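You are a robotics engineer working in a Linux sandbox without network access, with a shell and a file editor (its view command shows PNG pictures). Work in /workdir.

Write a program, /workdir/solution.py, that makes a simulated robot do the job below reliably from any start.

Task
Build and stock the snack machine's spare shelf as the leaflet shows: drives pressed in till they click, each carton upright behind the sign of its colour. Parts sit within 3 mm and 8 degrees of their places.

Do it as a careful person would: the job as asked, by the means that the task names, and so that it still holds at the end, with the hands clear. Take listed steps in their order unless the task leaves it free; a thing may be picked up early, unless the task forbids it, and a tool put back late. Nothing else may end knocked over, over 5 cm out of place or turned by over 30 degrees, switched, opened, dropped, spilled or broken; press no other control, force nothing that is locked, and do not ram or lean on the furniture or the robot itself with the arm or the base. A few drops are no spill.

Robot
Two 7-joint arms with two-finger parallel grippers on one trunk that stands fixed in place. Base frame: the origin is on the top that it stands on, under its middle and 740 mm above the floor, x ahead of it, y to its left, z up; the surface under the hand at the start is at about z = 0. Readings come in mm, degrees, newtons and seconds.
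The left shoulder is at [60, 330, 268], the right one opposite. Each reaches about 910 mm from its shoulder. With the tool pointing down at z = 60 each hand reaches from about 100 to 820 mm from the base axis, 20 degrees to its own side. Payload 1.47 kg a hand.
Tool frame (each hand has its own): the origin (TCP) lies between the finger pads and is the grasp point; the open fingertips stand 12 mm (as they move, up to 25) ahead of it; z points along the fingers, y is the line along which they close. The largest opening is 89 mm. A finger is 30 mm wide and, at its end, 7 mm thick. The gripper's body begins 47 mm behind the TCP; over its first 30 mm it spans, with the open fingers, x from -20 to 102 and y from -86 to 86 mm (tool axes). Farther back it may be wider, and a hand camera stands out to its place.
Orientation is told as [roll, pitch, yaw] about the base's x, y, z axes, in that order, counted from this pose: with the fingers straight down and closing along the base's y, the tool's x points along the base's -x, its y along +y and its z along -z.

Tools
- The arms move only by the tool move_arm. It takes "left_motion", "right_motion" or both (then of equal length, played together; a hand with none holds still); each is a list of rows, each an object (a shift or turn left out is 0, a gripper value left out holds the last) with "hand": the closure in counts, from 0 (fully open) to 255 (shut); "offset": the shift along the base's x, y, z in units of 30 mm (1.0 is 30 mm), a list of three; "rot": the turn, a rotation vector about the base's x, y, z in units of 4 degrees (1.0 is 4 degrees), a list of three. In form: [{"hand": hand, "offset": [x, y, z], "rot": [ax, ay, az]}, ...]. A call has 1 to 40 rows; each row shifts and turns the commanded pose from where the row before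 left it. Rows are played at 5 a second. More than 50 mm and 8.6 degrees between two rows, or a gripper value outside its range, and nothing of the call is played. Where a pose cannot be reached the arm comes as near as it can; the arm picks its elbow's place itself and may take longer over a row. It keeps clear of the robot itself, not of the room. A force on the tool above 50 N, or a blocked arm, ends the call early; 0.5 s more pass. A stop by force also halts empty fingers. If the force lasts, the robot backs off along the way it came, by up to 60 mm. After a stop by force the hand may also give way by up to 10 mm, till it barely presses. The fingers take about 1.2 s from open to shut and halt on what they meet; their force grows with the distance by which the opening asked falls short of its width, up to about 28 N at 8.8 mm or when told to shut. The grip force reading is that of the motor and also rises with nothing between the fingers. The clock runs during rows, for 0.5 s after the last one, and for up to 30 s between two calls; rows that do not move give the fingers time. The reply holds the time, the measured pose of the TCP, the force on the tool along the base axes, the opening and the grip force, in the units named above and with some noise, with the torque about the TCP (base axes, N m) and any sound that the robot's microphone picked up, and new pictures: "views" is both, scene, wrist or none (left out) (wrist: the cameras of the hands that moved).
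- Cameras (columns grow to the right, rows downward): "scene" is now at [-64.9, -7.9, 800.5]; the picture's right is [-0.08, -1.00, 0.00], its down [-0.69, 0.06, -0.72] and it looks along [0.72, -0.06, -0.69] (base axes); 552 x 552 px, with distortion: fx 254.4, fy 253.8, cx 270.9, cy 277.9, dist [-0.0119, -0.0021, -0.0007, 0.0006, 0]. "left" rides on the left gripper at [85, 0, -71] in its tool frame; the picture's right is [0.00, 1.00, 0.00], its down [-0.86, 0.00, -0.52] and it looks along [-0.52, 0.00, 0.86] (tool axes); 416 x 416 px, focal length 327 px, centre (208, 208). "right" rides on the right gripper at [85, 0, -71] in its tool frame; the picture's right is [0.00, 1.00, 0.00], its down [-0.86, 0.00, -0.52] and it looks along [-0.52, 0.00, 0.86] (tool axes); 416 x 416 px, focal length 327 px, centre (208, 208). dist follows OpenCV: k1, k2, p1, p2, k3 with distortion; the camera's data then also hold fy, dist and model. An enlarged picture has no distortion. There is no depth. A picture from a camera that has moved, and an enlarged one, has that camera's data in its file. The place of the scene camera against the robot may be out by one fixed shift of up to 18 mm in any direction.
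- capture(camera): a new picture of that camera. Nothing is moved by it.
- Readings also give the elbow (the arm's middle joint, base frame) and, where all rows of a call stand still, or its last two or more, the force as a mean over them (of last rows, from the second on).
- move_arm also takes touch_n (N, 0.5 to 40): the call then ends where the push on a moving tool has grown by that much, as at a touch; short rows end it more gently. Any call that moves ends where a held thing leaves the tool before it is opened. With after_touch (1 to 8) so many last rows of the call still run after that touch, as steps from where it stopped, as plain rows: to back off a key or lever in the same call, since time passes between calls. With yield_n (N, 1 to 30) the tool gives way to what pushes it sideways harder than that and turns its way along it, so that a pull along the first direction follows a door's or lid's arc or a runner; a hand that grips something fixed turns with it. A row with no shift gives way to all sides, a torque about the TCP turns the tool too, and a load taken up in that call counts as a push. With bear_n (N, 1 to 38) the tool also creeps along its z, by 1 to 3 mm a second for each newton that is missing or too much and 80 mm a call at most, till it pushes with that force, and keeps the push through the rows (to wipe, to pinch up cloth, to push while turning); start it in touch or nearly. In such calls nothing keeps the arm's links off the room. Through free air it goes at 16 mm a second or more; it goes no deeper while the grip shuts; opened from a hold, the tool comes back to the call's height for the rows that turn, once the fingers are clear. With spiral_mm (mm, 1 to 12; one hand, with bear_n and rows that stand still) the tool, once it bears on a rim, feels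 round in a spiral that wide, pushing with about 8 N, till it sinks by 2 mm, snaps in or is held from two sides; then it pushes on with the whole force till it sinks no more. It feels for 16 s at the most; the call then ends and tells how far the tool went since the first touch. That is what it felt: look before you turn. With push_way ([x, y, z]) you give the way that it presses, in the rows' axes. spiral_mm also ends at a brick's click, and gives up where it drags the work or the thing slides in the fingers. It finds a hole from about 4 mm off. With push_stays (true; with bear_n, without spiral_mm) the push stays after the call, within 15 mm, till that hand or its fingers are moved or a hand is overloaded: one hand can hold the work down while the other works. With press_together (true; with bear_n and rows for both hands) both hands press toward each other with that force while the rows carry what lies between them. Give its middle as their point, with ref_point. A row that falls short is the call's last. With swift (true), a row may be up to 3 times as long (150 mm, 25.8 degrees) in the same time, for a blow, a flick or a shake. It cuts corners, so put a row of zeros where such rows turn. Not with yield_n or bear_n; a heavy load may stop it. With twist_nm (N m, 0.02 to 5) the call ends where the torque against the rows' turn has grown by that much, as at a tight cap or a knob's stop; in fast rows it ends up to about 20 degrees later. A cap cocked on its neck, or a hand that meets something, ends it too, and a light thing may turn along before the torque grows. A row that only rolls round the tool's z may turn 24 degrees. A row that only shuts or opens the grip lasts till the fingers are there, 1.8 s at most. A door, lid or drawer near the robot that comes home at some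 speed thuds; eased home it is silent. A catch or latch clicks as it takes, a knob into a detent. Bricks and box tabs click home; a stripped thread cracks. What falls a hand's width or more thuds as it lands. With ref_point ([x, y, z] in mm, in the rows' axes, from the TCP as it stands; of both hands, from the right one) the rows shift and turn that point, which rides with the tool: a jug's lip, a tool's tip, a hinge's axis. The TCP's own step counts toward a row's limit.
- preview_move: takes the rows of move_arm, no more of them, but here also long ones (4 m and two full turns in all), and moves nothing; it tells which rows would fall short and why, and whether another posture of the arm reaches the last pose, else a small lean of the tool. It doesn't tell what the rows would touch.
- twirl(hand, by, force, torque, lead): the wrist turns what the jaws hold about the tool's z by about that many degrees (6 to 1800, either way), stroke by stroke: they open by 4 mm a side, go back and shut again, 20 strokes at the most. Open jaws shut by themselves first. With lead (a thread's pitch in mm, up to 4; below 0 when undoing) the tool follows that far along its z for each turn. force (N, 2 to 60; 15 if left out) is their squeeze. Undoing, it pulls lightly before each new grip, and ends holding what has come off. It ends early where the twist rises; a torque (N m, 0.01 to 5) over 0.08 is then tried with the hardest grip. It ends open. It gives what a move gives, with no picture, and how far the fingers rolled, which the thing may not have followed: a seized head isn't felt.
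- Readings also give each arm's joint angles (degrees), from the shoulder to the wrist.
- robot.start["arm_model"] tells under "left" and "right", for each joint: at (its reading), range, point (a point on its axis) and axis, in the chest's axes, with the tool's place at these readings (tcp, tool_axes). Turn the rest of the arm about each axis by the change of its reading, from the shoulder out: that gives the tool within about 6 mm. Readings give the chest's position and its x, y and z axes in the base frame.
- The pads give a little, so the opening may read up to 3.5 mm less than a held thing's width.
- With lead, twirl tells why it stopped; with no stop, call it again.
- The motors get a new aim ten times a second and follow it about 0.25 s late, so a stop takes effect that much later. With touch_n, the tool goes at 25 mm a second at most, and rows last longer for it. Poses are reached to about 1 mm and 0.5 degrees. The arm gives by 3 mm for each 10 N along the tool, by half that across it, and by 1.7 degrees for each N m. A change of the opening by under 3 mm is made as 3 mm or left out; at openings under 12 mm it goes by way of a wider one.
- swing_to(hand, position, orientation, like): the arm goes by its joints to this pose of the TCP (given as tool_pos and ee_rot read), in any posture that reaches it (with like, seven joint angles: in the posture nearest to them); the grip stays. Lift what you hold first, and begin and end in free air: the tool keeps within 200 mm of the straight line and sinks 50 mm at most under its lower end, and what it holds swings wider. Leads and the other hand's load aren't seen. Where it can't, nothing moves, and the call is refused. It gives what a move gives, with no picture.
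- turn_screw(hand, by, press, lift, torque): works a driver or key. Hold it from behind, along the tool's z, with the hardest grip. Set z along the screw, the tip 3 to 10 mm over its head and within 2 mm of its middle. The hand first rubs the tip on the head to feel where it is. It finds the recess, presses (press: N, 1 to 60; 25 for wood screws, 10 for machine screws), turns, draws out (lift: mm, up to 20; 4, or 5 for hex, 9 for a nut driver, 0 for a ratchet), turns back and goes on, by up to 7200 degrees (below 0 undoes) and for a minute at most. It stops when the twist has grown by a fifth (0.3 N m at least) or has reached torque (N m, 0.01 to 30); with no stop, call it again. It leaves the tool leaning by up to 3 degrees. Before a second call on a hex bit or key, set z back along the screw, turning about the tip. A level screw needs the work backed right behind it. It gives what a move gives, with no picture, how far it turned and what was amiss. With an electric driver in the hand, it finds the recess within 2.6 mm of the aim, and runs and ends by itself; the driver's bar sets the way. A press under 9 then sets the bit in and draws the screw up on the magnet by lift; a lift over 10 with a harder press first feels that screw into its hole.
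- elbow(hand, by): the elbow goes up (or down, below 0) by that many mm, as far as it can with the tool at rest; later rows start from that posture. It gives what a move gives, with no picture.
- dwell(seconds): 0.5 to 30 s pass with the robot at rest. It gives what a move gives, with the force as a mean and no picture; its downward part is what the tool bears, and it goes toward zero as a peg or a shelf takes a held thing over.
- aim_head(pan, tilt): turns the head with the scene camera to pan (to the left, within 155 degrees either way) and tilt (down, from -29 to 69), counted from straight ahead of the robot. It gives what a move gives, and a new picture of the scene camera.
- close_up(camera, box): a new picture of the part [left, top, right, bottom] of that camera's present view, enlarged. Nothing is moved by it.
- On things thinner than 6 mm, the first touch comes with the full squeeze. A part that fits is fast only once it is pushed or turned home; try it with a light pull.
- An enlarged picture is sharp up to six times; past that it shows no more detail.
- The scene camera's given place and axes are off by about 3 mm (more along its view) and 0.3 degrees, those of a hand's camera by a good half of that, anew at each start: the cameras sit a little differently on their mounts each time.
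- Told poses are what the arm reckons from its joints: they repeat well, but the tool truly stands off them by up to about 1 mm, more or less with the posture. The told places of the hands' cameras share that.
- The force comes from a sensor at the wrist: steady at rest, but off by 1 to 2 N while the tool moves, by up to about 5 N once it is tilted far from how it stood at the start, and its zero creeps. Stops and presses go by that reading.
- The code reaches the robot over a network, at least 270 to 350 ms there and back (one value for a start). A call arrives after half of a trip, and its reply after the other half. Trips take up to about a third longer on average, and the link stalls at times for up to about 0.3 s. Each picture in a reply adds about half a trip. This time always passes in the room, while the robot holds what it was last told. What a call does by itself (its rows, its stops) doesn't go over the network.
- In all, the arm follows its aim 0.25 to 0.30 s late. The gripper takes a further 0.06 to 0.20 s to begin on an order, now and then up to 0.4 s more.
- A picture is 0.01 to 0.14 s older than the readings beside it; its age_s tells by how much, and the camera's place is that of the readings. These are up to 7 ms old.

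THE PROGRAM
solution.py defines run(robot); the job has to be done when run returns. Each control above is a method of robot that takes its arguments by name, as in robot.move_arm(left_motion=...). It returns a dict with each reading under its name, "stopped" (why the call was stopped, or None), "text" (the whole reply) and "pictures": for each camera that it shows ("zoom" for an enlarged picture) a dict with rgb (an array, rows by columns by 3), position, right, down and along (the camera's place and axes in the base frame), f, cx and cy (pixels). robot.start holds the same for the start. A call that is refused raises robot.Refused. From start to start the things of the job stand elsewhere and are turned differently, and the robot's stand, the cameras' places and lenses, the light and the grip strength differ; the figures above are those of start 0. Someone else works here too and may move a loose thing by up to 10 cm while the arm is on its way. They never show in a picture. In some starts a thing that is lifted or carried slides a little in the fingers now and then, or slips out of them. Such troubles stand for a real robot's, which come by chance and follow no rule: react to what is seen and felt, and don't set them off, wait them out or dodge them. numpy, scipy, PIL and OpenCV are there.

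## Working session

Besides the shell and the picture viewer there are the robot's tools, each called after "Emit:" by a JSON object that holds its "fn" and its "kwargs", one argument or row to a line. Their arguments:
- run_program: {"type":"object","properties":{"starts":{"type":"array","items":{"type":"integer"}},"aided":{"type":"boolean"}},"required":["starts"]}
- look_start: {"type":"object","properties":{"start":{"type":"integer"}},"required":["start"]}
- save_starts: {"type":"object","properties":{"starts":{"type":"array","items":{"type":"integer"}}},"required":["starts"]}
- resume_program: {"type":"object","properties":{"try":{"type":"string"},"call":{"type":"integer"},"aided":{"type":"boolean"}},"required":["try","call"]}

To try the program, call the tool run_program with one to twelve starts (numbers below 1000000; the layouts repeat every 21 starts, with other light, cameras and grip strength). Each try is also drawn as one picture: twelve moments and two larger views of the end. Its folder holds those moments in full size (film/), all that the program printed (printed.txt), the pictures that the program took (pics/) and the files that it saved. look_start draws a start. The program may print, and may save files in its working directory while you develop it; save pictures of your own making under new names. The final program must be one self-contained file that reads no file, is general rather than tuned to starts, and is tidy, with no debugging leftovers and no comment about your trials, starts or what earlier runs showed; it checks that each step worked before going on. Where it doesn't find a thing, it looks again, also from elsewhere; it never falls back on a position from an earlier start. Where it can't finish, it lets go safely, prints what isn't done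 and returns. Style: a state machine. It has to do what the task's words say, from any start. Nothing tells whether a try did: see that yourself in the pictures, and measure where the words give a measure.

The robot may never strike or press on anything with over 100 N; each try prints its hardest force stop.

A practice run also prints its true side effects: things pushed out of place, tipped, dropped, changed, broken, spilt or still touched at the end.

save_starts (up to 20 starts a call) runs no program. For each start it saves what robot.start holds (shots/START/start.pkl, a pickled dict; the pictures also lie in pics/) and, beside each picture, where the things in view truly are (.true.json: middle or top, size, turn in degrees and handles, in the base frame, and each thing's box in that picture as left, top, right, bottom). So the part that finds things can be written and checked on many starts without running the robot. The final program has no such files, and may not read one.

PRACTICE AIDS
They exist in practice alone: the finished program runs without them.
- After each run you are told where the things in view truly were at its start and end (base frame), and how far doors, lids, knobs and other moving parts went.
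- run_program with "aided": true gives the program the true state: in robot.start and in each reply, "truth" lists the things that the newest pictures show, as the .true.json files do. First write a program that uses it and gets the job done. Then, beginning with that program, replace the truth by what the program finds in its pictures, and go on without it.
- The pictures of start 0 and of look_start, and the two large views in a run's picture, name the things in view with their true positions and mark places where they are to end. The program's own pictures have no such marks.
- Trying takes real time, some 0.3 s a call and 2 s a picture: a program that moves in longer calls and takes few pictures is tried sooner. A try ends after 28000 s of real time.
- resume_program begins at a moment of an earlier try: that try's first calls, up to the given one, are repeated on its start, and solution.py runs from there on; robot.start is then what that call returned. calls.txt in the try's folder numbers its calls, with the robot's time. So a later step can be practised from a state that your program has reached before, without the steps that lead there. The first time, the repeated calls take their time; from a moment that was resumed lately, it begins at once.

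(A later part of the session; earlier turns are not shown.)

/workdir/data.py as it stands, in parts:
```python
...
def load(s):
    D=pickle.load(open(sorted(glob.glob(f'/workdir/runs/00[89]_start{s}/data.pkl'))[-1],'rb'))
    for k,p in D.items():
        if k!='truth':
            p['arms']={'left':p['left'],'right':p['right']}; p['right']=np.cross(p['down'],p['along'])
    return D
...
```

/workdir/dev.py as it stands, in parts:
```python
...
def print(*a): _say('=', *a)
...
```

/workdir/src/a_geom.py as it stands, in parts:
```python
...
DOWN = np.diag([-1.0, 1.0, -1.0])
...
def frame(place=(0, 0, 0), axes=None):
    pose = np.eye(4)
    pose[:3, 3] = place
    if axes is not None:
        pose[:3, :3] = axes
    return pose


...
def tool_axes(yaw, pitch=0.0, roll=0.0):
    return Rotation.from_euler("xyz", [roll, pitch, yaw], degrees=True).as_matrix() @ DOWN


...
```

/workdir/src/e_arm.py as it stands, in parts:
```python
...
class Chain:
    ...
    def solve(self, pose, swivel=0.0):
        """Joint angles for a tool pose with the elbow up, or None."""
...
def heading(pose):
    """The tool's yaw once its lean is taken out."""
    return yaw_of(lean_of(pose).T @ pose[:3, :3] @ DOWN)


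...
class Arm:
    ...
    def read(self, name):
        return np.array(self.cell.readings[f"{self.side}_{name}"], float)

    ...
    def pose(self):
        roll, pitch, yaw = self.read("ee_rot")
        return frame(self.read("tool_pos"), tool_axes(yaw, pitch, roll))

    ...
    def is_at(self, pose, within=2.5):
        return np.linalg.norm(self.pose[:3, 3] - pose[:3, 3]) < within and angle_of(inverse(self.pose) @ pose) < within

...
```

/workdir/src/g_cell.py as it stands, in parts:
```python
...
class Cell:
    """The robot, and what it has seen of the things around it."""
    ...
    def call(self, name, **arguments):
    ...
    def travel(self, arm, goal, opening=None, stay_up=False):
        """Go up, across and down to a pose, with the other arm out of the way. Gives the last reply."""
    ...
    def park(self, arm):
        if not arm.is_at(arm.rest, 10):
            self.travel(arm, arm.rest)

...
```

```bash
cd /workdir && cat src/h_job.py dev.py replay.py ev.py lg.sh mk.sh
```

```text
# ---------------------------------------------------------------- the job

State = enum.Enum("State", "SURVEY READ_LEAFLET COUNT_PARTS CHOOSE SEARCH APPROACH GRASP HAND_OVER CARRY_OVER "
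                           "ALIGN INSERT PRESS RELEASE PRESS_HOME CHECK PUT_BACK LOST REVIEW FINISH DONE")


class Job:
    """The state machine: each state is a method that does one step, checks it and names the next state."""

    TRIES = 8  # takings of one part before it is given up
    DITHER = ((0, 0), (0, 0), (1.5, 0), (-1.5, 0), (0, 1.5), (0, -1.5))  # aims of one part's tries to go in

    def __init__(self, robot):
        self.cell = Cell(robot)
        self.lanes = None
        self.part, self.carry, self.origin, self.place, self.first_grip, self.gripped, self.witness = [None] * 7
        self.tries, self.misses = collections.Counter(), 0
        self.shunned, self.given_up = collections.defaultdict(set), set()
        self.unclicked = set()

    def run(self):
        state = State.SURVEY
        while state is not State.DONE:
            state = getattr(self, state.name.lower())()

    @property
    def arm(self):
        return self.carry.arm

    def again(self, what, limit):
        """Count one more try of something; false once it has had its share."""
        self.tries[what] += 1
        return self.tries[what] <= limit

    def goal(self):
        return self.cell.deck.pose @ self.place if self.carry.final else self.carry.target

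    def still_held(self):
        return self.arm.width > max(1.2, self.gripped - 3)

    # ---- getting to know the table

    def survey(self):
        cell = self.cell
        views = cell.overview()
        cell.spot_deck(views)
        cell.spot_leaflet()
        seen = cell.deck.pose
        if cell.calibrate_hand(cell.right) and cell.calibrate_hand(cell.left) and cell.calibrate_head(views, seen):
            cell.spot_trays(views)
            return State.READ_LEAFLET
        return State.SURVEY if self.again("survey", 3) else State.FINISH

    def read_leaflet(self):
        cell, tries = self.cell, self.tries["leaflet"]
        panel = apply(cell.leaflet.pose @ BOARD, (np.mean(PLAN_PANEL[0]) - 70, np.mean(PLAN_PANEL[1]) + 50, 0))
        view = cell.look_at(cell.left, panel, 380 - 40 * tries, 180 - 20 * tries, -15)
        if view and fit(cell.leaflet, [view], [TABLE], LYING_FLAT, spans=(8, 5, 3)) > 0.2:
            self.lanes = read_lanes(view, cell.leaflet)
        if self.lanes:
            print("lanes from left to right:", ", ".join(self.lanes))
            return State.COUNT_PARTS
        cell.overview()
        cell.spot_leaflet()
        return State.READ_LEAFLET if self.again("leaflet", 3) else State.FINISH

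    def count_parts(self):
        cell = self.cell
        for tray, distance, yaw in ((cell.rack, 330, 45), (cell.tray, 400, 90)):
            views = cell.look_round(tray.centre + 15 * Z, distance, yaw)
            fit(tray, views, [TABLE, cell.deck], LYING_FLAT, spans=(8, 4, 2))
            cell.refresh(views)
        return State.CHOOSE

    def search(self):
        if not self.cell.search(self.part) and not self.again((self.part, "search"), 1):
            self.given_up.add(self.part)
        return State.CHOOSE

    # ---- choosing what to do next

    def places_for(self, part):
        """The places that the part may go to and on which nothing else lies, in the base frame."""
        cell, places = self.cell, PLACES[part.kind.name]
        if part.colour in self.lanes:
            places = [places[self.lanes.index(part.colour)]]
        taken = [other.place[:3, 3] for other in cell.parts if other.place is not None]
        loose = Relief([other for other in cell.parts if other.place is None and other.pose is not None and other is not part])
        return [cell.deck.pose @ place @ flip for place in places for flip in part.kind.flips
                if all(np.linalg.norm(place[:3, 3] - spot) > 5 for spot in taken)
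                and not loose.under(apply(cell.deck.pose @ place, part.shape.skin), 3).any()]

    def planner(self, part):
        cell = self.cell
        spots = sorted(itertools.product(range(350, 651, 30), range(-520, 581, 30)),
                       key=lambda spot: math.dist(spot, part.centre[:2]) + math.dist(spot, cell.deck.centre[:2]))
        return Planner(part, cell.arms, cell.bodies(part), cell.leaflet, self.places_for(part), spots, self.shunned[part])

    def choose(self):
        todo = [part for part in self.cell.parts if part.place is None and part not in self.given_up]
        if not todo:
            return State.REVIEW
        step = min(todo, key=lambda part: BUILD_ORDER.index(part.kind.name)).kind
        todo = [part for part in todo if part.kind is step]
        self.part = next((part for part in todo if part.pose is None), None)
        if self.part:
            return State.SEARCH
        todo = [part for part in todo if level_at([self.cell.deck], *part.centre[:2])] or todo
        planners = [self.planner(part) for part in todo]
        for carries, limit in ((1, Planner.GOOD_ENOUGH), (3, math.inf)):
            plans = [(planner.part, planner.plan(planner.part.pose, carries)) for planner in planners]
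            plans = [(part, carry) for part, carry in plans if carry and carry.cost < limit]
            if plans:
                self.part, self.carry = min(plans, key=lambda plan: plan[1].cost)
                self.place = inverse(self.cell.deck.pose) @ (self.carry.relay or self.carry).target
                return State.APPROACH
        self.part = todo[0]
        self.part.lose()
        self.shunned[self.part].clear()
        if not self.again((self.part, "plan"), 2):
            self.given_up.add(self.part)
        return State.CHOOSE

    # ---- taking a part

    def approach(self):
        """Hover over the part and see that it still lies as planned."""
        cell, arm, part = self.cell, self.arm, self.part
        if not self.again((part, "approach"), 3 * self.TRIES) or self.tries[part] >= self.TRIES:
            self.given_up.add(part)
            return State.CHOOSE
        planned = part.pose
        tool = planned @ self.carry.hold.tool
        cell.travel(arm, cell.aloft(arm, shifted(tool, 35 * way_out(tool))), self.carry.take_opening)
        if not cell.confirm(part, cell.views_of(part, arm)):
            part.lose()
            return State.CHOOSE
        moved = np.linalg.norm(part.vertices - apply(planned, part.shape.vertices), axis=1).max()
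        return State.CHOOSE if moved > 5 else State.GRASP

    def withdraw(self):
        """Lift the open fingers off a part."""
        arm = self.arm
        clear = shifted(arm.aim, 35 * way_out(arm.aim))
        arm.follow(straight(arm.aim, clear, 12) + straight(clear, self.cell.aloft(arm, clear), 30))

    def pinch(self, arm, hold):
        """Shut the fingers on the part; if they have it, it is this arm's load from now on."""
        arm.set_opening(0)
        if not max(1.2, hold.width - 3.5) < arm.width < hold.width + (6 if hold.skims else 3):
            return False
        off = difference(inverse(arm.pose) @ self.part.pose, inverse(hold.tool), np.eye(4))
        arm.held, arm.grip = self.part, nudged(np.eye(4), off * (1, 0, 1, 0, 1, 0)) @ inverse(hold.tool)
        self.first_grip, self.gripped, self.misses = arm.grip, arm.width, 0
        return True

    def grasp(self):
        cell, arm, part, hold = self.cell, self.arm, self.part, self.carry.hold
        self.tries[part] += 1
        tool, slot = part.pose @ hold.tool, cell.slot_of(part)
        near = shifted(tool, 35 * way_out(tool))
        arm.move(shifted(near, Z * max(0, arm.aim[2, 3] - near[2, 3])))
        way = straight(arm.aim, near, 5) + straight(near, tool, 5)
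        touched = arm.follow(way + (straight(tool, tool @ frame(9 * Z), 1.5) if hold.skims else []), touch_n=4)["stopped"]
        if hold.skims:
            there = apply(inverse(tool), arm.pose[:3, 3])[2] > -1.5
        else:
            there = not touched and arm.is_at(tool, 3)
        if there:
            cell.emptied += [] if slot is None else [slot]
            if self.pinch(arm, hold):
                self.origin = arm.pose
                arm.move(shifted(arm.aim, 15 * Z), 5)
                return State.LOST if not self.still_held() else State.HAND_OVER if self.carry.relay else State.CARRY_OVER
            arm.set_opening(self.carry.take_opening)
        if not there or hold.skims:
            self.shunned[part].add(hold)
        self.withdraw()
        part.lose()
        return State.CHOOSE

    def hand_over(self):
        """Hold the part out, and let the other hand take it by its faces."""
        cell, giver, relay = self.cell, self.arm, self.carry.relay
        taker, back = relay.arm, frame(-STAND_OFF * Z)
        cell.travel(giver, self.carry.target @ inverse(giver.grip))
        if self.still_held():
            cell.travel(taker, self.part.pose @ relay.hold.tool @ back, relay.take_opening)
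        if not self.still_held():
            return State.LOST
        tool = self.part.pose @ relay.hold.tool
        taker.move(tool, 5, touch_n=3)
        if taker.is_at(tool, 4) and self.pinch(taker, relay.hold):
            giver.held = None
            giver.set_opening(self.carry.leave_opening)
            giver.move(giver.aim @ back, 15)
            self.carry, self.origin = relay, cell.free_spot(taker, relay.target)
            return State.CARRY_OVER
        self.shunned[self.part].add(relay.hold)
        taker.set_opening(relay.take_opening)
        taker.move(tool @ back, 15)
        return State.PUT_BACK if self.still_held() else State.LOST

    def carry_over(self):
        """Bring the part over its goal."""
        cell, arm = self.cell, self.arm
        if self.still_held():
            cell.travel(arm, self.goal() @ inverse(arm.grip), stay_up=True)
        self.witness = cell.post_witness(arm, self.goal()) if self.part.kind.thin and self.still_held() else None
        return State.ALIGN if self.still_held() else State.LOST

    # ---- putting it down

    def align(self):
        """Measure the part against its goal, first from high up and then from just over the rim."""
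        cell, arm, part = self.cell, self.arm, self.part
        rise = part.kind.rim + 8 if self.carry.final else 25
        for _ in range(4):
            views = cell.views_of(part, arm, self.witness)
            if not self.still_held():
                return State.LOST
            if self.carry.final and not cell.follow_deck(views[:1]):
                return State.CARRY_OVER if self.again("deck", 6) and cell.find_deck() else State.PUT_BACK
            cell.sight_load(arm, views, self.first_grip)
            hover = shifted(self.goal() @ inverse(arm.grip), Z * rise)
            if arm.is_at(hover, 4):
                return State.INSERT
            arm.move(shifted(hover, Z * max(0, arm.aim[2, 3] - hover[2, 3])))
            if arm.move(hover, 5, touch_n=4)["stopped"] and self.still_held():
                arm.move(shifted(arm.aim, 15 * Z))
        return State.PUT_BACK

    def insert(self):
        arm, part, final = self.arm, self.part, self.carry.final
        aside = self.cell.deck.pose[:3, :2] @ self.DITHER[self.misses]
        seat = shifted(self.goal() @ inverse(arm.grip), aside)
        arm.aim, self.cell.sounds = arm.pose, ""
        arm.move(shifted(seat, Z * (arm.aim[2, 3] - seat[2, 3])))
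        arm.move(shifted(seat, -Z * 14), 2.5, touch_n=8 if final else 3)
        if not self.still_held():
            return State.LOST
        if arm.pose[2, 3] - seat[2, 3] < (4 if final else 10):
            return State.PRESS if final and part.kind.name == "drive" else State.RELEASE
        arm.move(shifted(seat, Z * (max(arm.pose[2, 3] - seat[2, 3], part.kind.rim) + 8)), 5)
        self.misses += 1
        return State.ALIGN if self.misses < len(self.DITHER) else State.PUT_BACK

    def clicked(self):
        """Whether the last that was heard of a drive was its snapping in."""
        return self.cell.sounds.rfind("snap") > self.cell.sounds.rfind("pop")

    def press(self):
        """Push the drive home while it is still in the fingers."""
        self.arm.move(shifted(self.arm.aim, -32 * Z), 1.6, touch_n=21)
        return State.RELEASE

    def release(self):
        arm, part = self.arm, self.part
        arm.set_opening(self.carry.leave_opening)
        arm.held, part.pose = None, self.goal()
        part.place = self.place if self.carry.final else None
        self.withdraw()
        return State.CHECK

    def press_home(self):
        """Press on a drive's top with shut fingers, harder each time, till it clicks."""
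        cell, arm, part = self.cell, self.arm, self.part
        top = frame(apply(part.pose, Z * (part.shape.high[2] + tip_length(0))), arm.aim[:3, :3])
        cell.travel(arm, shifted(top, 15 * Z), 0)
        arm.move(shifted(top, -5 * Z), 2.5, touch_n=4)
        for force in (24, 31, 38):
            if not self.clicked():
                arm.move(shifted(arm.aim, -40 * Z), 1.6, touch_n=force)
        arm.move(shifted(top, 60 * Z), 20)
        if not self.clicked():
            self.unclicked.add(part)
        return State.CHOOSE

    def check(self):
        cell, part = self.cell, self.part
        views = cell.views_of(part, self.arm, self.witness)
        if not self.carry.final:
            if not cell.confirm(part, views):
                part.lose()
            return State.CHOOSE
        cell.follow_deck(views[:1])
        if not cell.sits_right(part, views) and not cell.sits_right(part, cell.look_round(part.centre, 230, 45)):
            part.lose()
            return State.CHOOSE
        print(part.name, "is in its place")
        return State.PRESS_HOME if part.kind.name == "drive" and not self.clicked() else State.CHOOSE

    def put_back(self):
        """Return a part that won't go in, or that hangs loosely in the fingers, to where it was taken from."""
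        cell, arm, part = self.cell, self.arm, self.part
        self.shunned[part].add(self.carry.hold)
        cell.travel(arm, shifted(self.origin, 40 * Z))
        arm.move(shifted(self.origin, -3 * Z), 3, touch_n=3)
        arm.set_opening(self.carry.take_opening)
        cell.emptied = [slot for slot in cell.emptied if np.linalg.norm(slot[:2, 3] - part.centre[:2]) > 20]
        return self.let_be()

    def lost(self):
        if self.arm.width > 1.2:
            return State.PUT_BACK
        print(self.part.name, "slipped out of the fingers")
        return self.let_be()

    def let_be(self):
        """Leave a part that has to be looked for anew."""
        self.arm.held = None
        self.withdraw()
        self.part.lose()
        return State.CHOOSE

    # ---- the end

    def review(self):
        """Look the whole shelf over; what isn't in its place any more is done again."""
        cell = self.cell
        views = cell.look_round(cell.deck.centre + 30 * Z, 330, 45)
        cell.follow_deck(views)
        wrong = [part for part in cell.parts if part.place is not None and not cell.sits_right(part, views)
                 and not cell.sits_right(part, cell.look_round(part.centre, 230, 90))]
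        for part in wrong:
            part.lose()
        return State.CHOOSE if wrong and self.again("review", 2) else State.FINISH

    def finish(self):
        for arm in self.cell.arms:
            self.cell.park(arm)
        faults = [f"{part.name} is not in its place" for part in self.cell.parts if part.place is None]
        faults += ["a drive did not click" for _ in self.unclicked]
        print("not done: " + "; ".join(faults) if faults else "the shelf is built and stocked")
        return State.DONE


def run(robot):
    Job(robot).run()


# ---- development logging
import pickle, time, traceback
np.set_printoptions(suppress=True, precision=1, linewidth=200)
_J = []; _n = [0, 0]; _LOG = []; _REC = []; _TR = {}
def _say(*a): _LOG.append('[%.0f #%d] ' % (_J[0].cell.readings['time'], _n[0]) + ' '.join(map(str, a)))
def _r(v): return np.round(np.asarray(v, float), 2).tolist()
_K = (1, 1, 1, 57, 57, 57)
_call = Cell.call
def _c(self, name, **k):
    r = _call(self, name, **k); _n[0] += 1; _n[1] += len(r.get('pictures') or {})
    if r.get('truth'): _TR['now'] = _TR.get('now', [])[-60:] + [(_n[0], t) for t in r['truth']]
    if r.get('stopped') and 'as was asked' not in str(r['stopped']) or r.get('heard'): _say('  !', name, str(r.get('stopped'))[:120], '|', r.get('heard'))
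    return r
Cell.call = _c
def _true(p):
    c = [t for n, t in _TR.get('now', []) if n >= _n[0] - 2 and p.kind.name in t['name'] and (p.colour in t['name'] or len(p.kind.shapes) == 1)]
    if not c: return ''
    t = min(c, key=lambda t: np.linalg.norm(t['centre'] - p.centre)); e = p.centre - t['centre']
    return f" | err {e @ p.pose[:3, :3]} tilt {t.get('tilt')} yaw {t.get('yaw')}" if np.linalg.norm(e) < 40 else ' | none near'
_vi = View.__init__
def _v(self, *a, **k): _vi(self, *a, **k); self.serial = _n[1]
View.__init__ = _v
_follow = Arm.follow
_DROP = {}; _P = dict(drive=.15, pusher=.25, divider=.3, guard=.5, sign=.35, carton=.35); _RNG = []; _LIMIT = 2400
_travel = Cell.travel
def _t(self, arm, goal, opening=None, stay_up=False):
    if not _RNG: _RNG.append(np.random.default_rng(int(abs(self.robot.start['left_tool_pos'][0] * 1000 + self.robot.start['right_tool_pos'][1] * 10))))
    if stay_up and arm.held and arm.held not in _DROP and _RNG[0].random() < _P.get(arm.held.kind.name, 0): _DROP[arm.held] = 'now'
    return _travel(self, arm, goal, opening, stay_up)
Cell.travel = _t
def _f(self, poses, opening=None, **k):
    if self.held and _DROP.get(self.held) == 'now':
        _DROP[self.held] = 'done'; i = int(_RNG[0].integers(min(len(poses), 37))); rows = self.rows(poses[:i + 2]); rows[i]['hand'] = counts_for(self.width + 12)
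        r = self.cell.call('move_arm', **{self.side + '_motion': rows + [{}] * 2}); self.set_opening(0); self.aim = self.pose
        _say('  INJECTED drop', self.held.name, 'row', i, 'of', len(poses), self.held.centre); return dict(r, stopped='injected')
    r = _follow(self, poses, opening, **k)
    e = difference(self.pose, poses[-1], frame(poses[-1][:3, 3])) * _K
    if r['stopped'] and 'as was asked' in r['stopped']: _say('  touch', self.side, 'at', self.pose[:3, 3], 'short', e[:3], 'F', self.read('force'), 'T', _r(self.read('wrist_torque')))
    elif np.abs(e).max() > 2.5 and 'bear_n' not in k: _say('  SHORT', self.side, e, self.read('joint angles'), self.read('force'), [l for l in r['text'].split('\n') if not l.startswith(('left', 'right', 'chest', 'head', 'time'))])
    return r
Arm.follow = _f
def _state(c): return [(b.pose, getattr(b, 'place', None), getattr(b, 'last_seen', None)) for b in [c.deck, c.leaflet, c.tray, c.rack] + c.parts]
def _vm(v): return (v.serial, v.told, v.camera.mount, v.camera.gain, v.f, v.middle, [('hand' if b.shape is HAND else next(w for w in range(90) if finger_shape(w) is b.shape), b.pose) for b in v.extra])
def _wrap(cls, name, show):
    f = getattr(cls, name)
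    def g(self, *a, **k):
        vs = next((x for x in a if isinstance(x, list) and x and isinstance(x[0], View)), [])
        p = a[0].held if a and isinstance(a[0], Arm) else a[0] if a and isinstance(a[0], Part) else None
        _REC.append(dict(name=name, call=_n[0], views=[_vm(v) for v in vs], state=_state(self), part=self.parts.index(p) if p in self.parts else None,
                         tool=a[0].pose if a and isinstance(a[0], Arm) else None, more=[x for x in a if isinstance(x, np.ndarray)], truth=[t for n, t in _TR.get('now', []) if n >= _n[0] - 2]))
        i = len(_REC) - 1; pre = show(self, a, None, None); r = f(self, *a, **k); _say('  ', name, 'r%d' % i, show(self, a, r, pre)); return r
    setattr(cls, name, g)
_fit = fit; _last = []
def fit(*a, **k):
    r = _fit(*a, **k); _last[:] = [round(r, 2), a[0].pose]; return r
_fwd = Cell.fit_with_deck
def _w(self, part, *a):
    r = _fwd(self, part, *a); _last[:] = [round(r, 2), part.pose, _true(part)]; return r
Cell.fit_with_deck = _w
_cal = calibrate
def calibrate(*a, **k):
    r = _cal(*a, **k); _say('   calibrate %.2f' % r, difference(a[0].mount, np.eye(4), np.eye(4)) * _K, a[3].pose[:2, 3]); return r
_wrap(Cell, 'sight_load', lambda s, a, r, pre: 0 if pre is None else
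      f"{r:.2f} n{len(a[1])} grip {difference(a[0].grip, inverse(_J[0].carry.hold.tool), np.eye(4)) * _K} deck {s.deck.pose[:2, 3]} {yaw_of(s.deck.pose):.2f}{_last[2]}")
_wrap(Cell, 'follow_deck', lambda s, a, r, pre: 0 if pre is None else f"{r} {_last[0]} {s.deck.pose[:2, 3]} {yaw_of(s.deck.pose):.2f}")
_wrap(Cell, 'confirm', lambda s, a, r, pre: a[0].pose if pre is None else
      f"{a[0].name} {r} {_last[0]} {a[0].centre} moved {difference(_last[1], pre, frame(a[0].centre)) * _K}{_true(a[0])}")
_wrap(Cell, 'sits_right', lambda s, a, r, pre: 0 if pre is None else
      f"{a[0].name} {r} {_last[0]} off {difference(_last[1], a[0].pose, a[0].pose @ frame(a[0].shape.centre)) * _K}{_true(a[0])}")
_wrap(Cell, 'refresh', lambda s, a, r, pre: [p.pose is None for p in s.parts] if pre is None else
      'found ' + '; '.join(f"{p.name} {p.centre} {'' if p.pose[2, 2] > .99 else p.pose[2, :3].round(2).tolist()}" for p, m in zip(s.parts, pre) if m and p.pose is not None)
      + ' | missing ' + ','.join(p.name for p in s.parts if p.pose is None))
_print = print
def print(*a): _say('=', *a)
def _save():
    open('log.txt', 'w').write('\n'.join(_LOG) + '\n'); pickle.dump(_REC, open('rec.pkl', 'wb'))
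def _run(self):
    _J.append(self); state = State.SURVEY; seen = collections.Counter()
    try:
      while state is not State.DONE:
        t = time.process_time(); nxt = getattr(self, state.name.lower())(); c = self.carry; extra = ''; seen[state.name] += 1
        if nxt is State.APPROACH:
            extra = f"{self.part.name} {self.part.centre} {c.arm.side} to {'place' if c.final else 'relay' if c.relay else 'stage'} {c.target[:3, 3]} cost {c.cost:.1f} w{c.hold.width} open {c.take_opening}/{c.leave_opening} tilt {tilt_of(self.part.pose @ c.hold.tool):.0f}/{tilt_of(c.target @ c.hold.tool):.0f} tcp {c.hold.tool[:3, 3]}"
        if state in (State.INSERT, State.PRESS) and c.arm.held:
            extra = f"off seat {c.arm.pose[:3, 3] - (self.goal() @ inverse(c.arm.grip))[:3, 3]} F {c.arm.read('force')}"
        if state in (State.GRASP, State.CARRY_OVER, State.HAND_OVER): extra = f"width {c.arm.width} F {c.arm.read('force')} grip {c.arm.read('grasp_force')}"
        _say(state.name, '>', nxt.name, extra, 'cpu %.0f' % (time.process_time() - t))
        state = nxt
        if self.cell.readings['time'] > _LIMIT: _say('= DEV TIME LIMIT'); break
    except Exception: _say('= CRASH', traceback.format_exc()); _print(traceback.format_exc()[-600:])
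    _save(); _print([l for l in _LOG if '] = ' in l][-1], {k: v for k, v in seen.items() if k in ('SURVEY', 'SEARCH', 'GRASP', 'INSERT', 'PUT_BACK', 'LOST', 'PRESS_HOME', 'HAND_OVER')})
Job.run = _run
from lib import *
np.set_printoptions(suppress=True,precision=1,linewidth=200)
_K=(1,1,1,57,57,57)
class _R: pass
def recs(run): return pickle.load(open(f'/workdir/runs/{run}/rec.pkl','rb'))
def replay(run,i,R=None):
    r=(R or recs(run))[i]
    files=sorted(glob.glob(f'/workdir/runs/{run}/pics/*.png'),key=lambda f:int(os.path.basename(f).split('_')[0]))[2:]
    rb=_R(); rb.start=pickle.load(open('/workdir/shots/1/start.pkl','rb')); c=Cell(rb)
    for b,(pose,place,*more) in zip([c.deck,c.leaflet,c.tray,c.rack]+c.parts,r['state']):
        b.pose=pose
        if isinstance(b,Part): b.place=place; b.last_seen=(more or [None])[0]
    vs=[]
    for serial,told,mount,gain,f,mid,extra in r['views']:
        cam=Camera(); cam.mount=mount; cam.gain=gain
        vs.append(View(dict(rgb=cv2.imread(files[serial])[:,:,::-1],f=f,cx=mid[0]+.5,cy=mid[1]+.5),cam,told,[Body(HAND if w=='hand' else finger_shape(w),p) for w,p in extra]))
    return c,(None if r['part'] is None else c.parts[r['part']]),vs,r
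def show(c,bodies,vs,size=560,span=2.5):
    return [cv2.resize(draw(v,[Outline(v,b,c.scenery(),3).search(span) for b in bodies],2,.8),(size,size),interpolation=cv2.INTER_AREA) for v in vs]
import sys,re,glob
for f in sorted(glob.glob(f'runs/{sys.argv[1]}*/log.txt'),key=lambda f:int(re.search(r'start(\d+)',f)[1])):
    out=[]; cur=''
    for l in open(f):
        m=re.match(r'\[(\d+) #(\d+)\] +(.*)',l)
        if not m: continue
        t,s=m[1],m[3]; e=None
        if m2:=re.match(r'CHOOSE > APPROACH (.*?) \[.*to (\w+)',s):
            cur=m2[1].replace(' ','')[-7:]; 
            e='\x00'+cur+('' if m2[2]=='place' else '/'+m2[2])
        elif 'INJECTED' in s: e='inj'
        elif 'held thing left' in s and s.startswith('!'): e='SLIP'+t
        elif s.startswith('!') and 'snap' not in s and 'thud' not in s: e='STOP'+t
        elif 'pop' in s and s.startswith('!'): e='POP'+t
        elif s.startswith('APPROACH > CHOOSE'): e='noconf'+t
        elif s.startswith('GRASP > CHOOSE'): e='nograsp'+t
        elif s.startswith('GRASP > LOST'): e='liftlost'+t
        elif s.startswith('INSERT > ALIGN'): e='miss'
        elif re.match(r'(INSERT|ALIGN|HAND_OVER) > LOST',s): e=s.split()[0].lower()+'lost'+t
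        elif '> PUT_BACK' in s: e='back'+t
        elif s.startswith('sits_right') and 'False' in s: e='sits?'+t
        elif s.startswith('SEARCH >'): e='S'
        elif s.startswith('CHOOSE > CHOOSE'): e='noplan'
        elif s.startswith('SHORT') and 'stopped' not in s: e='short'+t
        elif 'is in its place' in s and 'not done' not in s: e='ok'
        elif s.startswith('SURVEY > SURVEY') or s.startswith('READ_LEAFLET > READ'): e='RESURVEY'
        elif 'PRESS_HOME >' in s: e='presshome'
        elif 'CRASH' in s or 'LIMIT' in s: e='CRASH'
        if e: out.append(e)
    txt=' '.join(out); txt=re.sub(r'\x00\w+ ok ?(?=\x00|$)','.',txt); txt=re.sub(r'(\w+ )\1+',lambda m:m[1].strip()+'*%d '%(len(m[0])//len(m[1])),txt).replace('\x00','| ')
    print(f.split('/')[1][4:],txt[:int(sys.argv[2]) if len(sys.argv)>2 else 420])
#!/bin/bash
# run, from time, to time, [grep -v], [width]
awk -v a=$2 -v b=$3 '{t=substr($1,2)+0; if(t>=a&&t<=b)print}' runs/$1/log.txt | grep -vE "${4:-zzzz}" | sed -E 's/ +/ /g; s/\[ /[/g; s/ cpu [0-9]$//' | cut -c1-${5:-190}
#!/bin/bash
cat src/*.py $1 > solution.py
```

```bash
cd /workdir && ls runs | tail -30 | tr '\n' ' '; echo; python3 ev.py 013 700; grep -n "SHORT" runs/013_start15/log.txt | head -5 | cut -c1-400;  grep -n "SHORT" runs/013_start17/log.txt | head -3 | cut -c1-400; python3 -c "
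import pickle,numpy as np
s=pickle.load(open('shots/1/start.pkl','rb')); m=s['arm_model']['left']; print(m['range']); print(np.round(m['point']),np.round(m['axis'],2), m['at'])"
```

```text
009_start18 009_start3 009_start4 009_start5 009_start6 009_start7 009_start8 009_start9 010_start1 011_start1 011_start3 011_start4 012_start11 012_start14 012_start2 012_start3 012_start5 012_start7 013_start1 013_start10 013_start12 013_start13 013_start15 013_start16 013_start17 013_start18 013_start4 013_start6 013_start8 013_start9 
start1 ..| drive/stage ....| divider inj S ..| divider inj S | divider/relay ok noplan S | divider/relay ok | guard inj S | guard/relay noconf786 S | guard/relay noconf807 | guard/relay short866 ok S ......
start4 | drive inj S | drive/stage .| drive/stage | drive ok presshome | drive/stage ...| pusher inj S .....| guard inj S | guard/relay noconf895 S noplan S noplan S noplan .| luesign inj S | eensign ok noplan S noplan S noplan | ecarton inj S | ecarton ok noplan S noplan S noplan*2 S noplan S noplan
start6 .| drive SLIP156 inj S ..| pusher inj S ..| pusher noconf377 .| divider inj S ..| divider ok noplan S noplan S noplan | guard inj S noplan S | guard/relay noconf798 S noplan S noplan | luesign inj S*2 noplan S noplan S noplan*2 S noplan S noplan | dcarton inj S | ecarton inj S .| dcarton/stage .| ecarton/stage .
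start8 .| drive/stage S .| drive/stage inj S | drive/stage .| pusher noconf356 S | pusher noconf372 S | pusher inj S .| pusher inj S ....| divider inj S noplan S noplan S | divider miss*5 back829 S | divider inj S noplan S | divider/relay back940 S noplan S noplan*2 | guard SLIP1003 liftlost1003 S | guard noconf1045 S noplan S noplan S noplan | eensign inj S noplan S noplan S noplan | luesign ok noplan S noplan S noplan | ecarton inj S .| ncarton miss*5 back1638 S noplan S noplan S noplan*2 S noplan S noplan sits?1856 sits?1865 sits?1865 S | pusher noconf1894 | pusher nograsp1908 S noplan S | pusher noconf2009 | pusher nograsp2024 S | pusher/stage noconf2041 S | pusher noconf2064 | pusher nograsp20
start9 .| drive/stage .| drive/stage | drive/stage | drive inj S | drive/stage back382 S | drive/stage .| pusher inj S | pusher noconf532 S*2 ...| divider inj S .| divider inj S noplan S | divider/relay noconf993 S | divider/relay noconf1020 S | divider/relay noconf1045 S | divider/relay noconf1071 | divider/relay noconf1076 S | divider/relay noconf1104 S | divider/relay noconf1129 S | divider/relay noconf1155 S | divider/relay noconf1184 S noplan S noplan*2 S noplan S noplan | guard inj S noplan S noplan S noplan S | luesign ok noplan S noplan S noplan*2 S noplan S noplan*2 S noplan S noplan*2 S noplan S noplan*2 S noplan S noplan
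start10 ...| pusher inj S | pusher nograsp282 S ..| pusher/stage ..| divider inj S .| divider ok noplan S noplan S noplan .| redsign noconf731 S | eensign noconf751 S | luesign miss ok | redsign noconf831 S | eensign noconf849 S | redsign noconf867 S | eensign noconf886 S | redsign inj S | eensign noconf939 S | eensign noconf957 S | eensign noconf975 S | eensign noconf993 S | eensign noconf1011 S | eensign noconf1030 S | eensign noconf1048 S | eensign noconf1066 S | eensign noconf1084 S | eensign noconf1103 S | eensign noconf1121 S | eensign noconf1140 S | eensign noconf1157 S | eensign noconf1176 S | eensign noconf1194 S | eensign noconf1212 S | eensign noconf1230 S | eensign noconf1248 S | eensign
start12 | drive nograsp122 S | drive ok presshome | drive miss ok | drive ok presshome | pusher inj S ..| pusher/stage | pusher SLIP450 inj S | pusher miss*5 back532 S | pusher miss*5 back620 S | pusher miss*5 back715 S | pusher miss*5 back816 S | pusher miss*5 back918 S | pusher miss*5 back1013 S | pusher noconf1032 | divider inj S | divider inj ok .| divider SLIP1219 S noplan S noplan S noplan | divider/relay ok ....| dcarton inj S ..| dcarton/stage | dcarton/stage short1771 short1772 short1776 short1777 short1780 short1781 short1785 short1789 short1792 short1793 back1793 short1794 short1798 S | dcarton/stage STOP1832 nograsp1834 S | dcarton/stage short1858 short1859 short1862 short1863 nograsp186
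start13 ..| drive/stage | drive inj S | drive/stage | drive/stage | drive SLIP402 alignlost403 S | drive noconf422 | drive ok S .| pusher noconf519 ..| divider inj S | divider inj S .| divider back888 S | divider noconf920 S .| divider/relay noconf1066 S noplan S noplan S noplan S noplan*2 S noplan | guard inj S | guard/relay noconf1374 | guard/relay ok ..| luesign short1602 short1603 ok | ncarton inj S | ecarton miss sits?1705 ok | dcarton sits?1766 sits?1781 S | dcarton inj S .| ncarton/stage noconf1882 S | ncarton/stage nograsp1911 S | ncarton/stage | ncarton ok sits?2013 sits?2024 sits?2038
start15 ..| drive/stage .| pusher nograsp285 S .....| divider short544 short545 short548 CRASH
start16 ....| pusher inj S*2 ..| divider inj S noplan S | divider/relay ok | divider inj S .| divider noconf865 S noplan S | divider/relay noconf1057 S | divider/relay noconf1159 S | divider/relay noconf1261 S | divider/relay noconf1361 S noplan short1506 S | divider/relay noconf1555 short1609 S | divider/relay noconf1656 S noplan | guard inj S noplan S | guard noconf1947 S noplan S noplan .| eensign inj S*2 | redsign SLIP2388 S CRASH
start17 ..| drive/stage ...| pusher short368 short369 short373 short374 short378 short379 short383 short386 short390 short391 back391 short392 S | pusher short431 short432 short436 short437 short440 short442 short445 short446 short450 short451 back451 S | pusher inj S | pusher short533 short534 short538 short539 short543 short544 short548 short549 short553 short554 back554 S | pusher short591 short592 short596 short597 short601 short602 short606 short608 short612 short613 back613 S | pusher short636 short638 short641 short643 short644 nograsp644 S | pusher short657 short658 short661 short663 short664 nograsp664 S | pusher short689 short690 short694 short695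 short699 short700 short704 short705 short7
start18 ...| pusher SLIP237 S .......| guard inj S | guard/relay ok .| luesign SLIP735 S | eensign inj S noplan S noplan S noplan*2 S noplan S noplan ..| ncarton ok sits?970 sits?982
187:[544 #240]   SHORT left [-144.7  417.8  129.1  -26.6    9.7  136.9] [-70.1 -81.1  22.9 159.   45.2 104.2  82.8] [-0.6  0.  -0.1] ['hardest press of base, trunk or arm so far: 34 N']
188:[545 #241]   SHORT left [-144.7  417.8  129.1  -26.6    9.7  136.9] [-70.1 -81.1  22.9 159.   45.2 104.2  82.8] [-0.6  0.  -0.1] ['hardest press of base, trunk or arm so far: 34 N']
191:[548 #244]   SHORT left [-145.1  416.9   -0.   -26.5   10.1  137.1] [-70.1 -81.1  22.9 159.   45.2 104.2  82.8] [-0.6  0.1 -0.1] ['hardest press of base, trunk or arm so far: 34 N']
129:[368 #164]   SHORT left [33.3 38.6  2.4 -0.3 -0.1 30.2] [175.3 -69.2 -93.3  82.  -69.   89.5  16.6] [-0.5 -0.3 -0.1] []
130:[369 #165]   SHORT left [32.  38.1  1.4 -0.3 -0.1 29.3] [175.4 -69.2 -93.3  82.1 -69.   89.4  15.8] [-0.4  0.1 -0.2] []
134:[373 #168]   SHORT left [32.1 36.4  1.1  0.3  0.3 27.8] [175.6 -69.2 -93.3  81.8 -69.   89.6  14.3] [-0.4  0.  -0.4] []
[[-175.0, 175.0], [-116.0, 118.0], [-175.0, 175.0], [-3.0, 181.0], [-175.0, 175.0], [-95.0, 178.0], [-175.0, 175.0]]
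[[ 60. 330.   0.]
 [ 60. 330.   0.]
 [ 49. 483. 250.]
 [ 96. 463. 264.]
 [389. 271. 251.]
 [389. 271. 251.]
 [448. 223. 154.]] [[ 0.    0.   -1.  ]
 [ 1.    0.07  0.  ]
 [ 0.04 -0.52 -0.85]
 [ 0.48  0.76 -0.45]
 [-0.76  0.61  0.23]
 [ 0.63  0.78 -0.  ]
 [ 0.   -0.    1.  ]] [86.04, -31.64, -58.18, 123.1, -27.27, 76.58, -141.03]
```

```bash
cd /workdir && ls runs/013_start15; sed -n 236,241p runs/013_start15/calls.txt | cut -c1-300; ./lg.sh 013_start15 515 550 zzz 220; ./lg.sh 013_start17 335 372 zzz 220
```

```text
calls.txt
film
film.png
log.txt
pics
printed.txt
rec.pkl
solution.py
236 535.4 s move_arm
237 535.9 s close_up
238 536.4 s close_up
239 542.2 s move_arm
240 543.9 s move_arm
241 545.0 s move_arm
[515 #223] CARRY_OVER > ALIGN width 2.9 F [0. -0.2 -0.4] grip 25.1
[516 #226] follow_deck r69 True 0.8 [500.5 170.8] 4.42
[516 #226] sight_load r70 0.95 n3 grip [0.3 0. 0.9 0.5 0. 0. ] deck [500.7 170.9] 4.41 | err [0.3 0.5 -0.9] tilt 0 yaw -176.0
[524 #231] follow_deck r71 True 0.76 [500.7 170.9] 4.41
[524 #231] sight_load r72 0.92 n3 grip [0.7 0.1 1. -0.3 -0.9 -0. ] deck [500.8 170.9] 4.40 | err [-0.4 0.2 -1.2] tilt 0 yaw -176.0
[524 #231] ALIGN > INSERT
[531 #233] touch right at [457.6 181.3 51. ] short [0.2 -0.1 13.2] F [-0.5 0.1 0.5] T [0.0, -0.01, 0.02]
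[531 #233] INSERT > RELEASE off seat [0.2 -0.1 -0.8] F [-0.5 0.1 0.5]
[534 #235] RELEASE > CHECK
[535 #238] follow_deck r73 True 0.82 [500.7 171.1] 4.43
[535 #238] sits_right r74 divider True 0.98 off [0.1 -0.3 -0.4 -0. -0.3 0.1] | err [-0.1 0.5 -0.3] tilt 0 yaw -176.0
[535 #238] = divider is in its place
[535 #238] CHECK > CHOOSE
[535 #238] CHOOSE > APPROACH divider [419.5 -84.5 32. ] left to place [542.3 187.4 6.7] cost 0.8 w3 open 31/15 tilt 0/0 tcp [0. 0. 44.1]
[544 #240] SHORT left [-144.7 417.8 129.1 -26.6 9.7 136.9] [-70.1 -81.1 22.9 159. 45.2 104.2 82.8] [-0.6 0. -0.1] ['hardest press of base, trunk or arm so far: 34 N']
[545 #241] SHORT left [-144.7 417.8 129.1 -26.6 9.7 136.9] [-70.1 -81.1 22.9 159. 45.2 104.2 82.8] [-0.6 0. -0.1] ['hardest press of base, trunk or arm so far: 34 N']
[546 #243] confirm r75 divider True 0.89 [419.9 -83.8 32. ] moved [0.3 0.7 -0. -0.3 0. -0.3] | err [-0.1 1.2 0. ] tilt 0 yaw 90.0
[546 #243] APPROACH > GRASP
[548 #244] SHORT left [-145.1 416.9 -0. -26.5 10.1 137.1] [-70.1 -81.1 22.9 159. 45.2 104.2 82.8] [-0.6 0.1 -0.1] ['hardest press of base, trunk or arm so far: 34 N']
[549 #245] = CRASH Traceback (most recent call last):
[336 #150] follow_deck r45 True 0.99 [453.1 -64.1] 89.60
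[336 #150] sight_load r46 0.98 n2 grip [1.2 -0. -0. -0.1 -0.1 -0. ] deck [453.1 -64.2] 89.56 | err [0.3 -0.2 0.2] tilt 0 yaw 90.0
[336 #150] ALIGN > INSERT
[342 #152] touch left at [473.4 -82.9 65. ] short [0.5 -0.5 13.9] F [-0.6 0. 1.2] T [0.09, -0.02, 0.0]
[342 #152] INSERT > RELEASE off seat [0.5 -0.5 -0.1] F [-0.6 0. 1.2]
[346 #154] RELEASE > CHECK
[347 #156] follow_deck r47 True 0.95 [453.2 -64.3] 89.57
[347 #156] sits_right r48 pusher True 1.0 off [0.1 -0.5 -0. -0.1 -0.2 -0.5] | err [-0.3 0.5 -0.3] tilt 0 yaw 89.0
[347 #156] = pusher is in its place
[347 #156] CHECK > CHOOSE
[347 #156] CHOOSE > APPROACH pusher [642.7 42.8 31.1] left to place [454.8 -149.4 6.6] cost 1.2 w5 open 21/17 tilt 0/0 tcp [19.2 -17.6 58.5]
[354 #159] confirm r49 pusher True 1.0 [642.8 43.1 31.1] moved [0.1 0.3 -0. 0. -0. -0.1] | err [-0. -0.2 0.1] tilt 0 yaw -131.0
[354 #159] APPROACH > GRASP
[364 #163] GRASP > CARRY_OVER width 4.7 F [-0.9 -0.3 -0.4] grip 26.5
[368 #164] SHORT left [33.3 38.6 2.4 -0.3 -0.1 30.2] [175.3 -69.2 -93.3 82. -69. 89.5 16.6] [-0.5 -0.3 -0.1] []
[369 #165] SHORT left [32. 38.1 1.4 -0.3 -0.1 29.3] [175.4 -69.2 -93.3 82.1 -69. 89.4 15.8] [-0.4 0.1 -0.2] []
[369 #165] CARRY_OVER > ALIGN width 4.7 F [-0.4 0.1 -0.2] grip 26.0
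[370 #167] follow_deck r50 True 0.88 [453.2 -64.3] 89.59
[370 #167] sight_load r51 0.99 n2 grip [0.5 -0.1 0. -0.3 -0.6 0. ] deck [453.3 -64.2] 89.51 | err [-0.3 -0.7 -0.6] tilt 0 yaw 119.0
```

```bash
cd /workdir && cat > exp1.py <<'EOF'

np.set_printoptions(suppress=True, precision=0, linewidth=200)
def run(robot):
    c = Cell(robot); a = c.left
    def rep(tag):
        n = a.chain.solve(a.pose)
        print('%.0f' % c.readings['time'], tag, a.pose[:3, 3], 'yaw %.0f' % heading(a.pose), a.read('joint angles'), 'nom', n, 'elbow', a.read('elbow'))
    def swing(pose, like):
        r, p, y = Rotation.from_matrix(pose[:3, :3] @ DOWN).as_euler('xyz', degrees=True)
        try:
            rr = c.call('swing_to', hand=a.side, position=pose[:3, 3].tolist(), orientation=[r, p, y], like=[float(v) for v in like]); a.aim = a.pose
            print('   ', rr['stopped'], [l for l in rr['text'].split('\n') if not l.startswith(('left', 'right', 'chest', 'head', 'time'))])
        except robot.Refused as e: print('refused', e)
    rep('start'); c.park(c.right); c.park(a); rep('rest')
    swing(a.rest, a.chain.solve(a.rest)); rep('swung')
    rng = np.random.default_rng(0)
    for i in range(14):
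        while True:
            p = frame((rng.uniform(400, 650), rng.uniform(-180, 480), 230), tool_axes(rng.uniform(-180, 180), rng.uniform(-25, 25)))
            if a.chain.solve(p) is not None: break
        c.travel(a, p); rep('go%d %s' % (i, a.is_at(p)))
        if i % 3 == 2: c.park(a); rep('rest')
        if i == 7:
            print(c.call('elbow', hand='left', by=200)['text'][-300:]); a.aim = a.pose; rep('elbow up')
        if i == 10: swing(p, a.chain.solve(p)); rep('swung')
EOF
./mk.sh exp1.py
```

```text
(no output)
```

Emit:
{"fn": "run_program", "kwargs": {
  "starts": [15],
  "aided": true
}}

```text
start 15: the program ran to its end; ended at 89 s after 24 calls; force stops 0; side effects: none; picture: runs/014_start15/film.png
truly, at the start (base frame, mm): snack shelf deck middle [501.0, 171.0, 10.0], turned 4.0 degrees; lane divider middle [420.0, -265.0, 32.0], turned 90.0 degrees; lane divider middle [420.0, -205.0, 32.0], turned 90.0 degrees; lane divider middle [420.0, -145.0, 32.0], turned 90.0 degrees; lane divider middle [420.0, -85.0, 32.0], turned 90.0 degrees; front guard middle [540.0, -175.0, 25.0], turned 90.0 degrees; blue lane sign middle [600.0, -90.0, 22.0], turned 90.0 degrees; red lane sign middle [600.0, -260.0, 22.0], turned 90.0 degrees; green lane sign middle [600.0, -175.0, 22.0], turned 90.0 degrees; orange snack pusher middle [519.0, 355.0, 39.0], turned -76.0 degrees; blue snack carton middle [377.0, 524.0, 56.0], turned 87.0 degrees; orange snack pusher middle [502.0, 489.0, 39.0], turned 42.0 degrees; red snack carton middle [395.0, 350.0, 56.0], turned 90.0 degrees; orange snack pusher middle [509.0, 593.0, 35.0], turned -39.0 degrees; green snack carton middle [388.0, 442.0, 56.0], turned 10.0 degrees; lane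 drive middle [590.0, 350.0, 28.0], turned 90.0 degrees
truly, at the end (base frame, mm): snack shelf deck middle [501.0, 171.0, 10.0], turned 4.0 degrees; lane divider middle [420.0, -265.0, 32.0], turned 90.0 degrees; lane divider middle [420.0, -205.0, 32.0], turned 90.0 degrees; lane divider middle [420.0, -145.0, 32.0], turned 90.0 degrees; lane divider middle [420.0, -85.0, 32.0], turned 90.0 degrees; front guard middle [540.0, -175.0, 25.0], turned 90.0 degrees; blue lane sign middle [600.0, -90.0, 22.0], turned 90.0 degrees; red lane sign middle [600.0, -260.0, 22.0], turned 90.0 degrees; green lane sign middle [600.0, -175.0, 22.0], turned 90.0 degrees; orange snack pusher middle [519.0, 355.0, 39.0], turned -76.0 degrees; blue snack carton middle [377.0, 524.0, 56.0], turned 87.0 degrees; orange snack pusher middle [502.0, 489.0, 39.0], turned 42.0 degrees; red snack carton middle [395.0, 350.0, 56.0], turned 90.0 degrees; orange snack pusher middle [509.0, 593.0, 35.0], turned -39.0 degrees; green snack carton middle [388.0, 442.0, 56.0], turned 10.0 degrees; lane drive middle [590.0, 350.0, 28.0], turned 90.0 degrees
.  23.  39.  92. -12.  68. 131.] nom [ 14.  19.   0.  92.   3.  67. 121.] elbow [216. 346. 521.]
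38 go4 True [406. -97. 232.] yaw 61 [-14.  43.  83.  99. -38.  73. -43.] nom [ 48.  13.   0. 101.   8.  64. -74.] elbow [270. 330. 479.]
42 go5 True [553.  74. 231.] yaw 179 [-36.   9.  69. 119. -32.  41.  52.] nom [ 30.   3.   0. 120. -19.  37.  43.] elbow [142. 329. 554.]
46 rest [419. 430. 371.] yaw 150 [-35. -21.  15. 114.   6.  87. -51.] nom [-16. -20.   0. 114.   0.  86. -46.] elbow [ 21. 286. 560.]
49 go6 True [572. 248. 231.] yaw 68 [-16.   9.  29. 107. -11.  64. -94.] nom [ 11.   8.   0. 107.  -6.  64. -98.] elbow [157. 331. 550.]
51 go7 True [433. 295. 230.] yaw 9 [ -14.  -27.   19.  144.    8.   53. -172.] nom [   6.  -26.    0.  144.   -3.   52. -163.] elbow [-22. 291. 551.]
ue: [-0.02, 0.0, -0.01]
right_gripper_width: 89.0
right_grasp_force: 0.0
right_joint angles: [-4.5, -20.2, -8.6, 113.7, -3.1, 86.0, -42.5]
right_elbow: [7.0, -334.1, 561.0]
chest position: [-0.0, 0.0, 268.0]
chest axes: [[1.0, 0.0, 0.0], [0.0, 1.0, 0.0], [0.0, 0.0, 1.0]]
head pan, tilt: [11.9, 55.1]
52 elbow up [434. 295. 231.] yaw 9 [ -14.  -27.   19.  143.    8.   53. -172.] nom [   7.  -25.    0.  143.   -3.   53. -163.] elbow [-21. 291. 552.]
57 go8 True [520. 407. 231.] yaw 156 [-35.   5.  28. 110.  -6.  72. -28.] nom [ -8.   4.   0. 111.  -4.  72. -30.] elbow [132. 350. 556.]
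59 rest [419. 430. 370.] yaw 150 [-41. -22.  20. 113.   7.  87. -53.] nom [-16. -20.   0. 114.   0.  86. -46.] elbow [ 26. 276. 559.]
63 go9 True [542.  32. 230.] yaw 34 [ -6.  23.  48.  96. -26.  69. -96.] nom [  34.   16.    0.   97.   -8.   64. -108.] elbow [209. 305. 525.]
70 go10 True [497. 408. 231.] yaw -98 [-30.  -6.  22. 124.  -4.  61.  76.] nom [ -7.  -6.   0. 123.  -7.  61.  78.] elbow [ 84. 321. 565.]
    None []
71 swung [498. 407. 229.] yaw -98 [-13.  -6.   6. 124.  -6.  61.  77.] nom [ -7.  -6.   0. 124.  -7.  61.  78.] elbow [ 83. 330. 565.]
77 go11 True [420. 369. 230.] yaw 104 [  8. -18.  -7. 135. -16.  68. -68.] nom [  1. -18.   0. 135. -13.  67. -70.] elbow [ 19. 342. 563.]
79 rest [419. 430. 370.] yaw 150 [ -1. -20. -11. 113.  -4.  87. -41.] nom [-16. -20.   0. 114.   0.  86. -45.] elbow [  7. 339. 561.]
84 go12 True [ 619. -141.  230.] yaw -59 [ 32.  43.  11.  61.  -2.  60. 161.] nom [ 38.  43.   0.  61.   7.  60. 157.] elbow [256. 195. 447.]
89 go13 True [513. 345. 229.] yaw -97 [-12.   2.   0. 115.  22.  72.  62.] nom [-12.   2.   0. 115.  22.  72.  62.] elbow [121. 343. 559.]
```

```bash
cd /workdir && head -14 runs/014_start15/printed.txt
```

```text
0 start [374. 274. 348.] yaw 0 [  80.  -51.  -42.  123.  -32.   98. -134.] nom None elbow [ 61. 537. 482.]
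9 rest [419. 430. 371.] yaw 150 [ 39. -28. -40. 112. -18.  90. -28.] nom [-16. -20.   0. 113.   0.  87. -46.] elbow [ -0. 422. 545.]
    None []
12 swung [420. 430. 370.] yaw 150 [-15. -19.  -1. 113.  -0.  86. -45.] nom [-15. -20.   0. 113.  -0.  86. -46.] elbow [ 13. 319. 562.]
15 go0 True [559.  -2. 232.] yaw -165 [ 18.  48.  19.  48.   3. 102.  49.] nom [ 27.  47.   0.  47.  16. 103.  43.] elbow [293. 235. 427.]
20 go1 True [603. 422. 231.] yaw 39 [ -40.   29.   38.   82.  -11.   84. -144.] nom [ -12.   25.    0.   83.    5.   83. -154.] elbow [218. 420. 504.]
23 go2 True [536. 437. 231.] yaw 114 [-26.  10.  26. 106. -28.  77. -57.] nom [ -2.   9.   0. 106. -24.  75. -60.] elbow [160. 353. 547.]
25 rest [420. 430. 371.] yaw 150 [-36. -21.  16. 113.   6.  87. -51.] nom [-16. -20.   0. 114.   0.  86. -46.] elbow [ 23. 285. 560.]
30 go3 True [616. 177. 231.] yaw -72 [-18.  23.  39.  92. -12.  68. 131.] nom [ 14.  19.   0.  92.   3.  67. 121.] elbow [216. 346. 521.]
38 go4 True [406. -97. 232.] yaw 61 [-14.  43.  83.  99. -38.  73. -43.] nom [ 48.  13.   0. 101.   8.  64. -74.] elbow [270. 330. 479.]
42 go5 True [553.  74. 231.] yaw 179 [-36.   9.  69. 119. -32.  41.  52.] nom [ 30.   3.   0. 120. -19.  37.  43.] elbow [142. 329. 554.]
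46 rest [419. 430. 371.] yaw 150 [-35. -21.  15. 114.   6.  87. -51.] nom [-16. -20.   0. 114.   0.  86. -46.] elbow [ 21. 286. 560.]
49 go6 True [572. 248. 231.] yaw 68 [-16.   9.  29. 107. -11.  64. -94.] nom [ 11.   8.   0. 107.  -6.  64. -98.] elbow [157. 331. 550.]
51 go7 True [433. 295. 230.] yaw 9 [ -14.  -27.   19.  144.    8.   53. -172.] nom [   6.  -26.    0.  144.   -3.   52. -163.] elbow [-22. 291. 551.]
```

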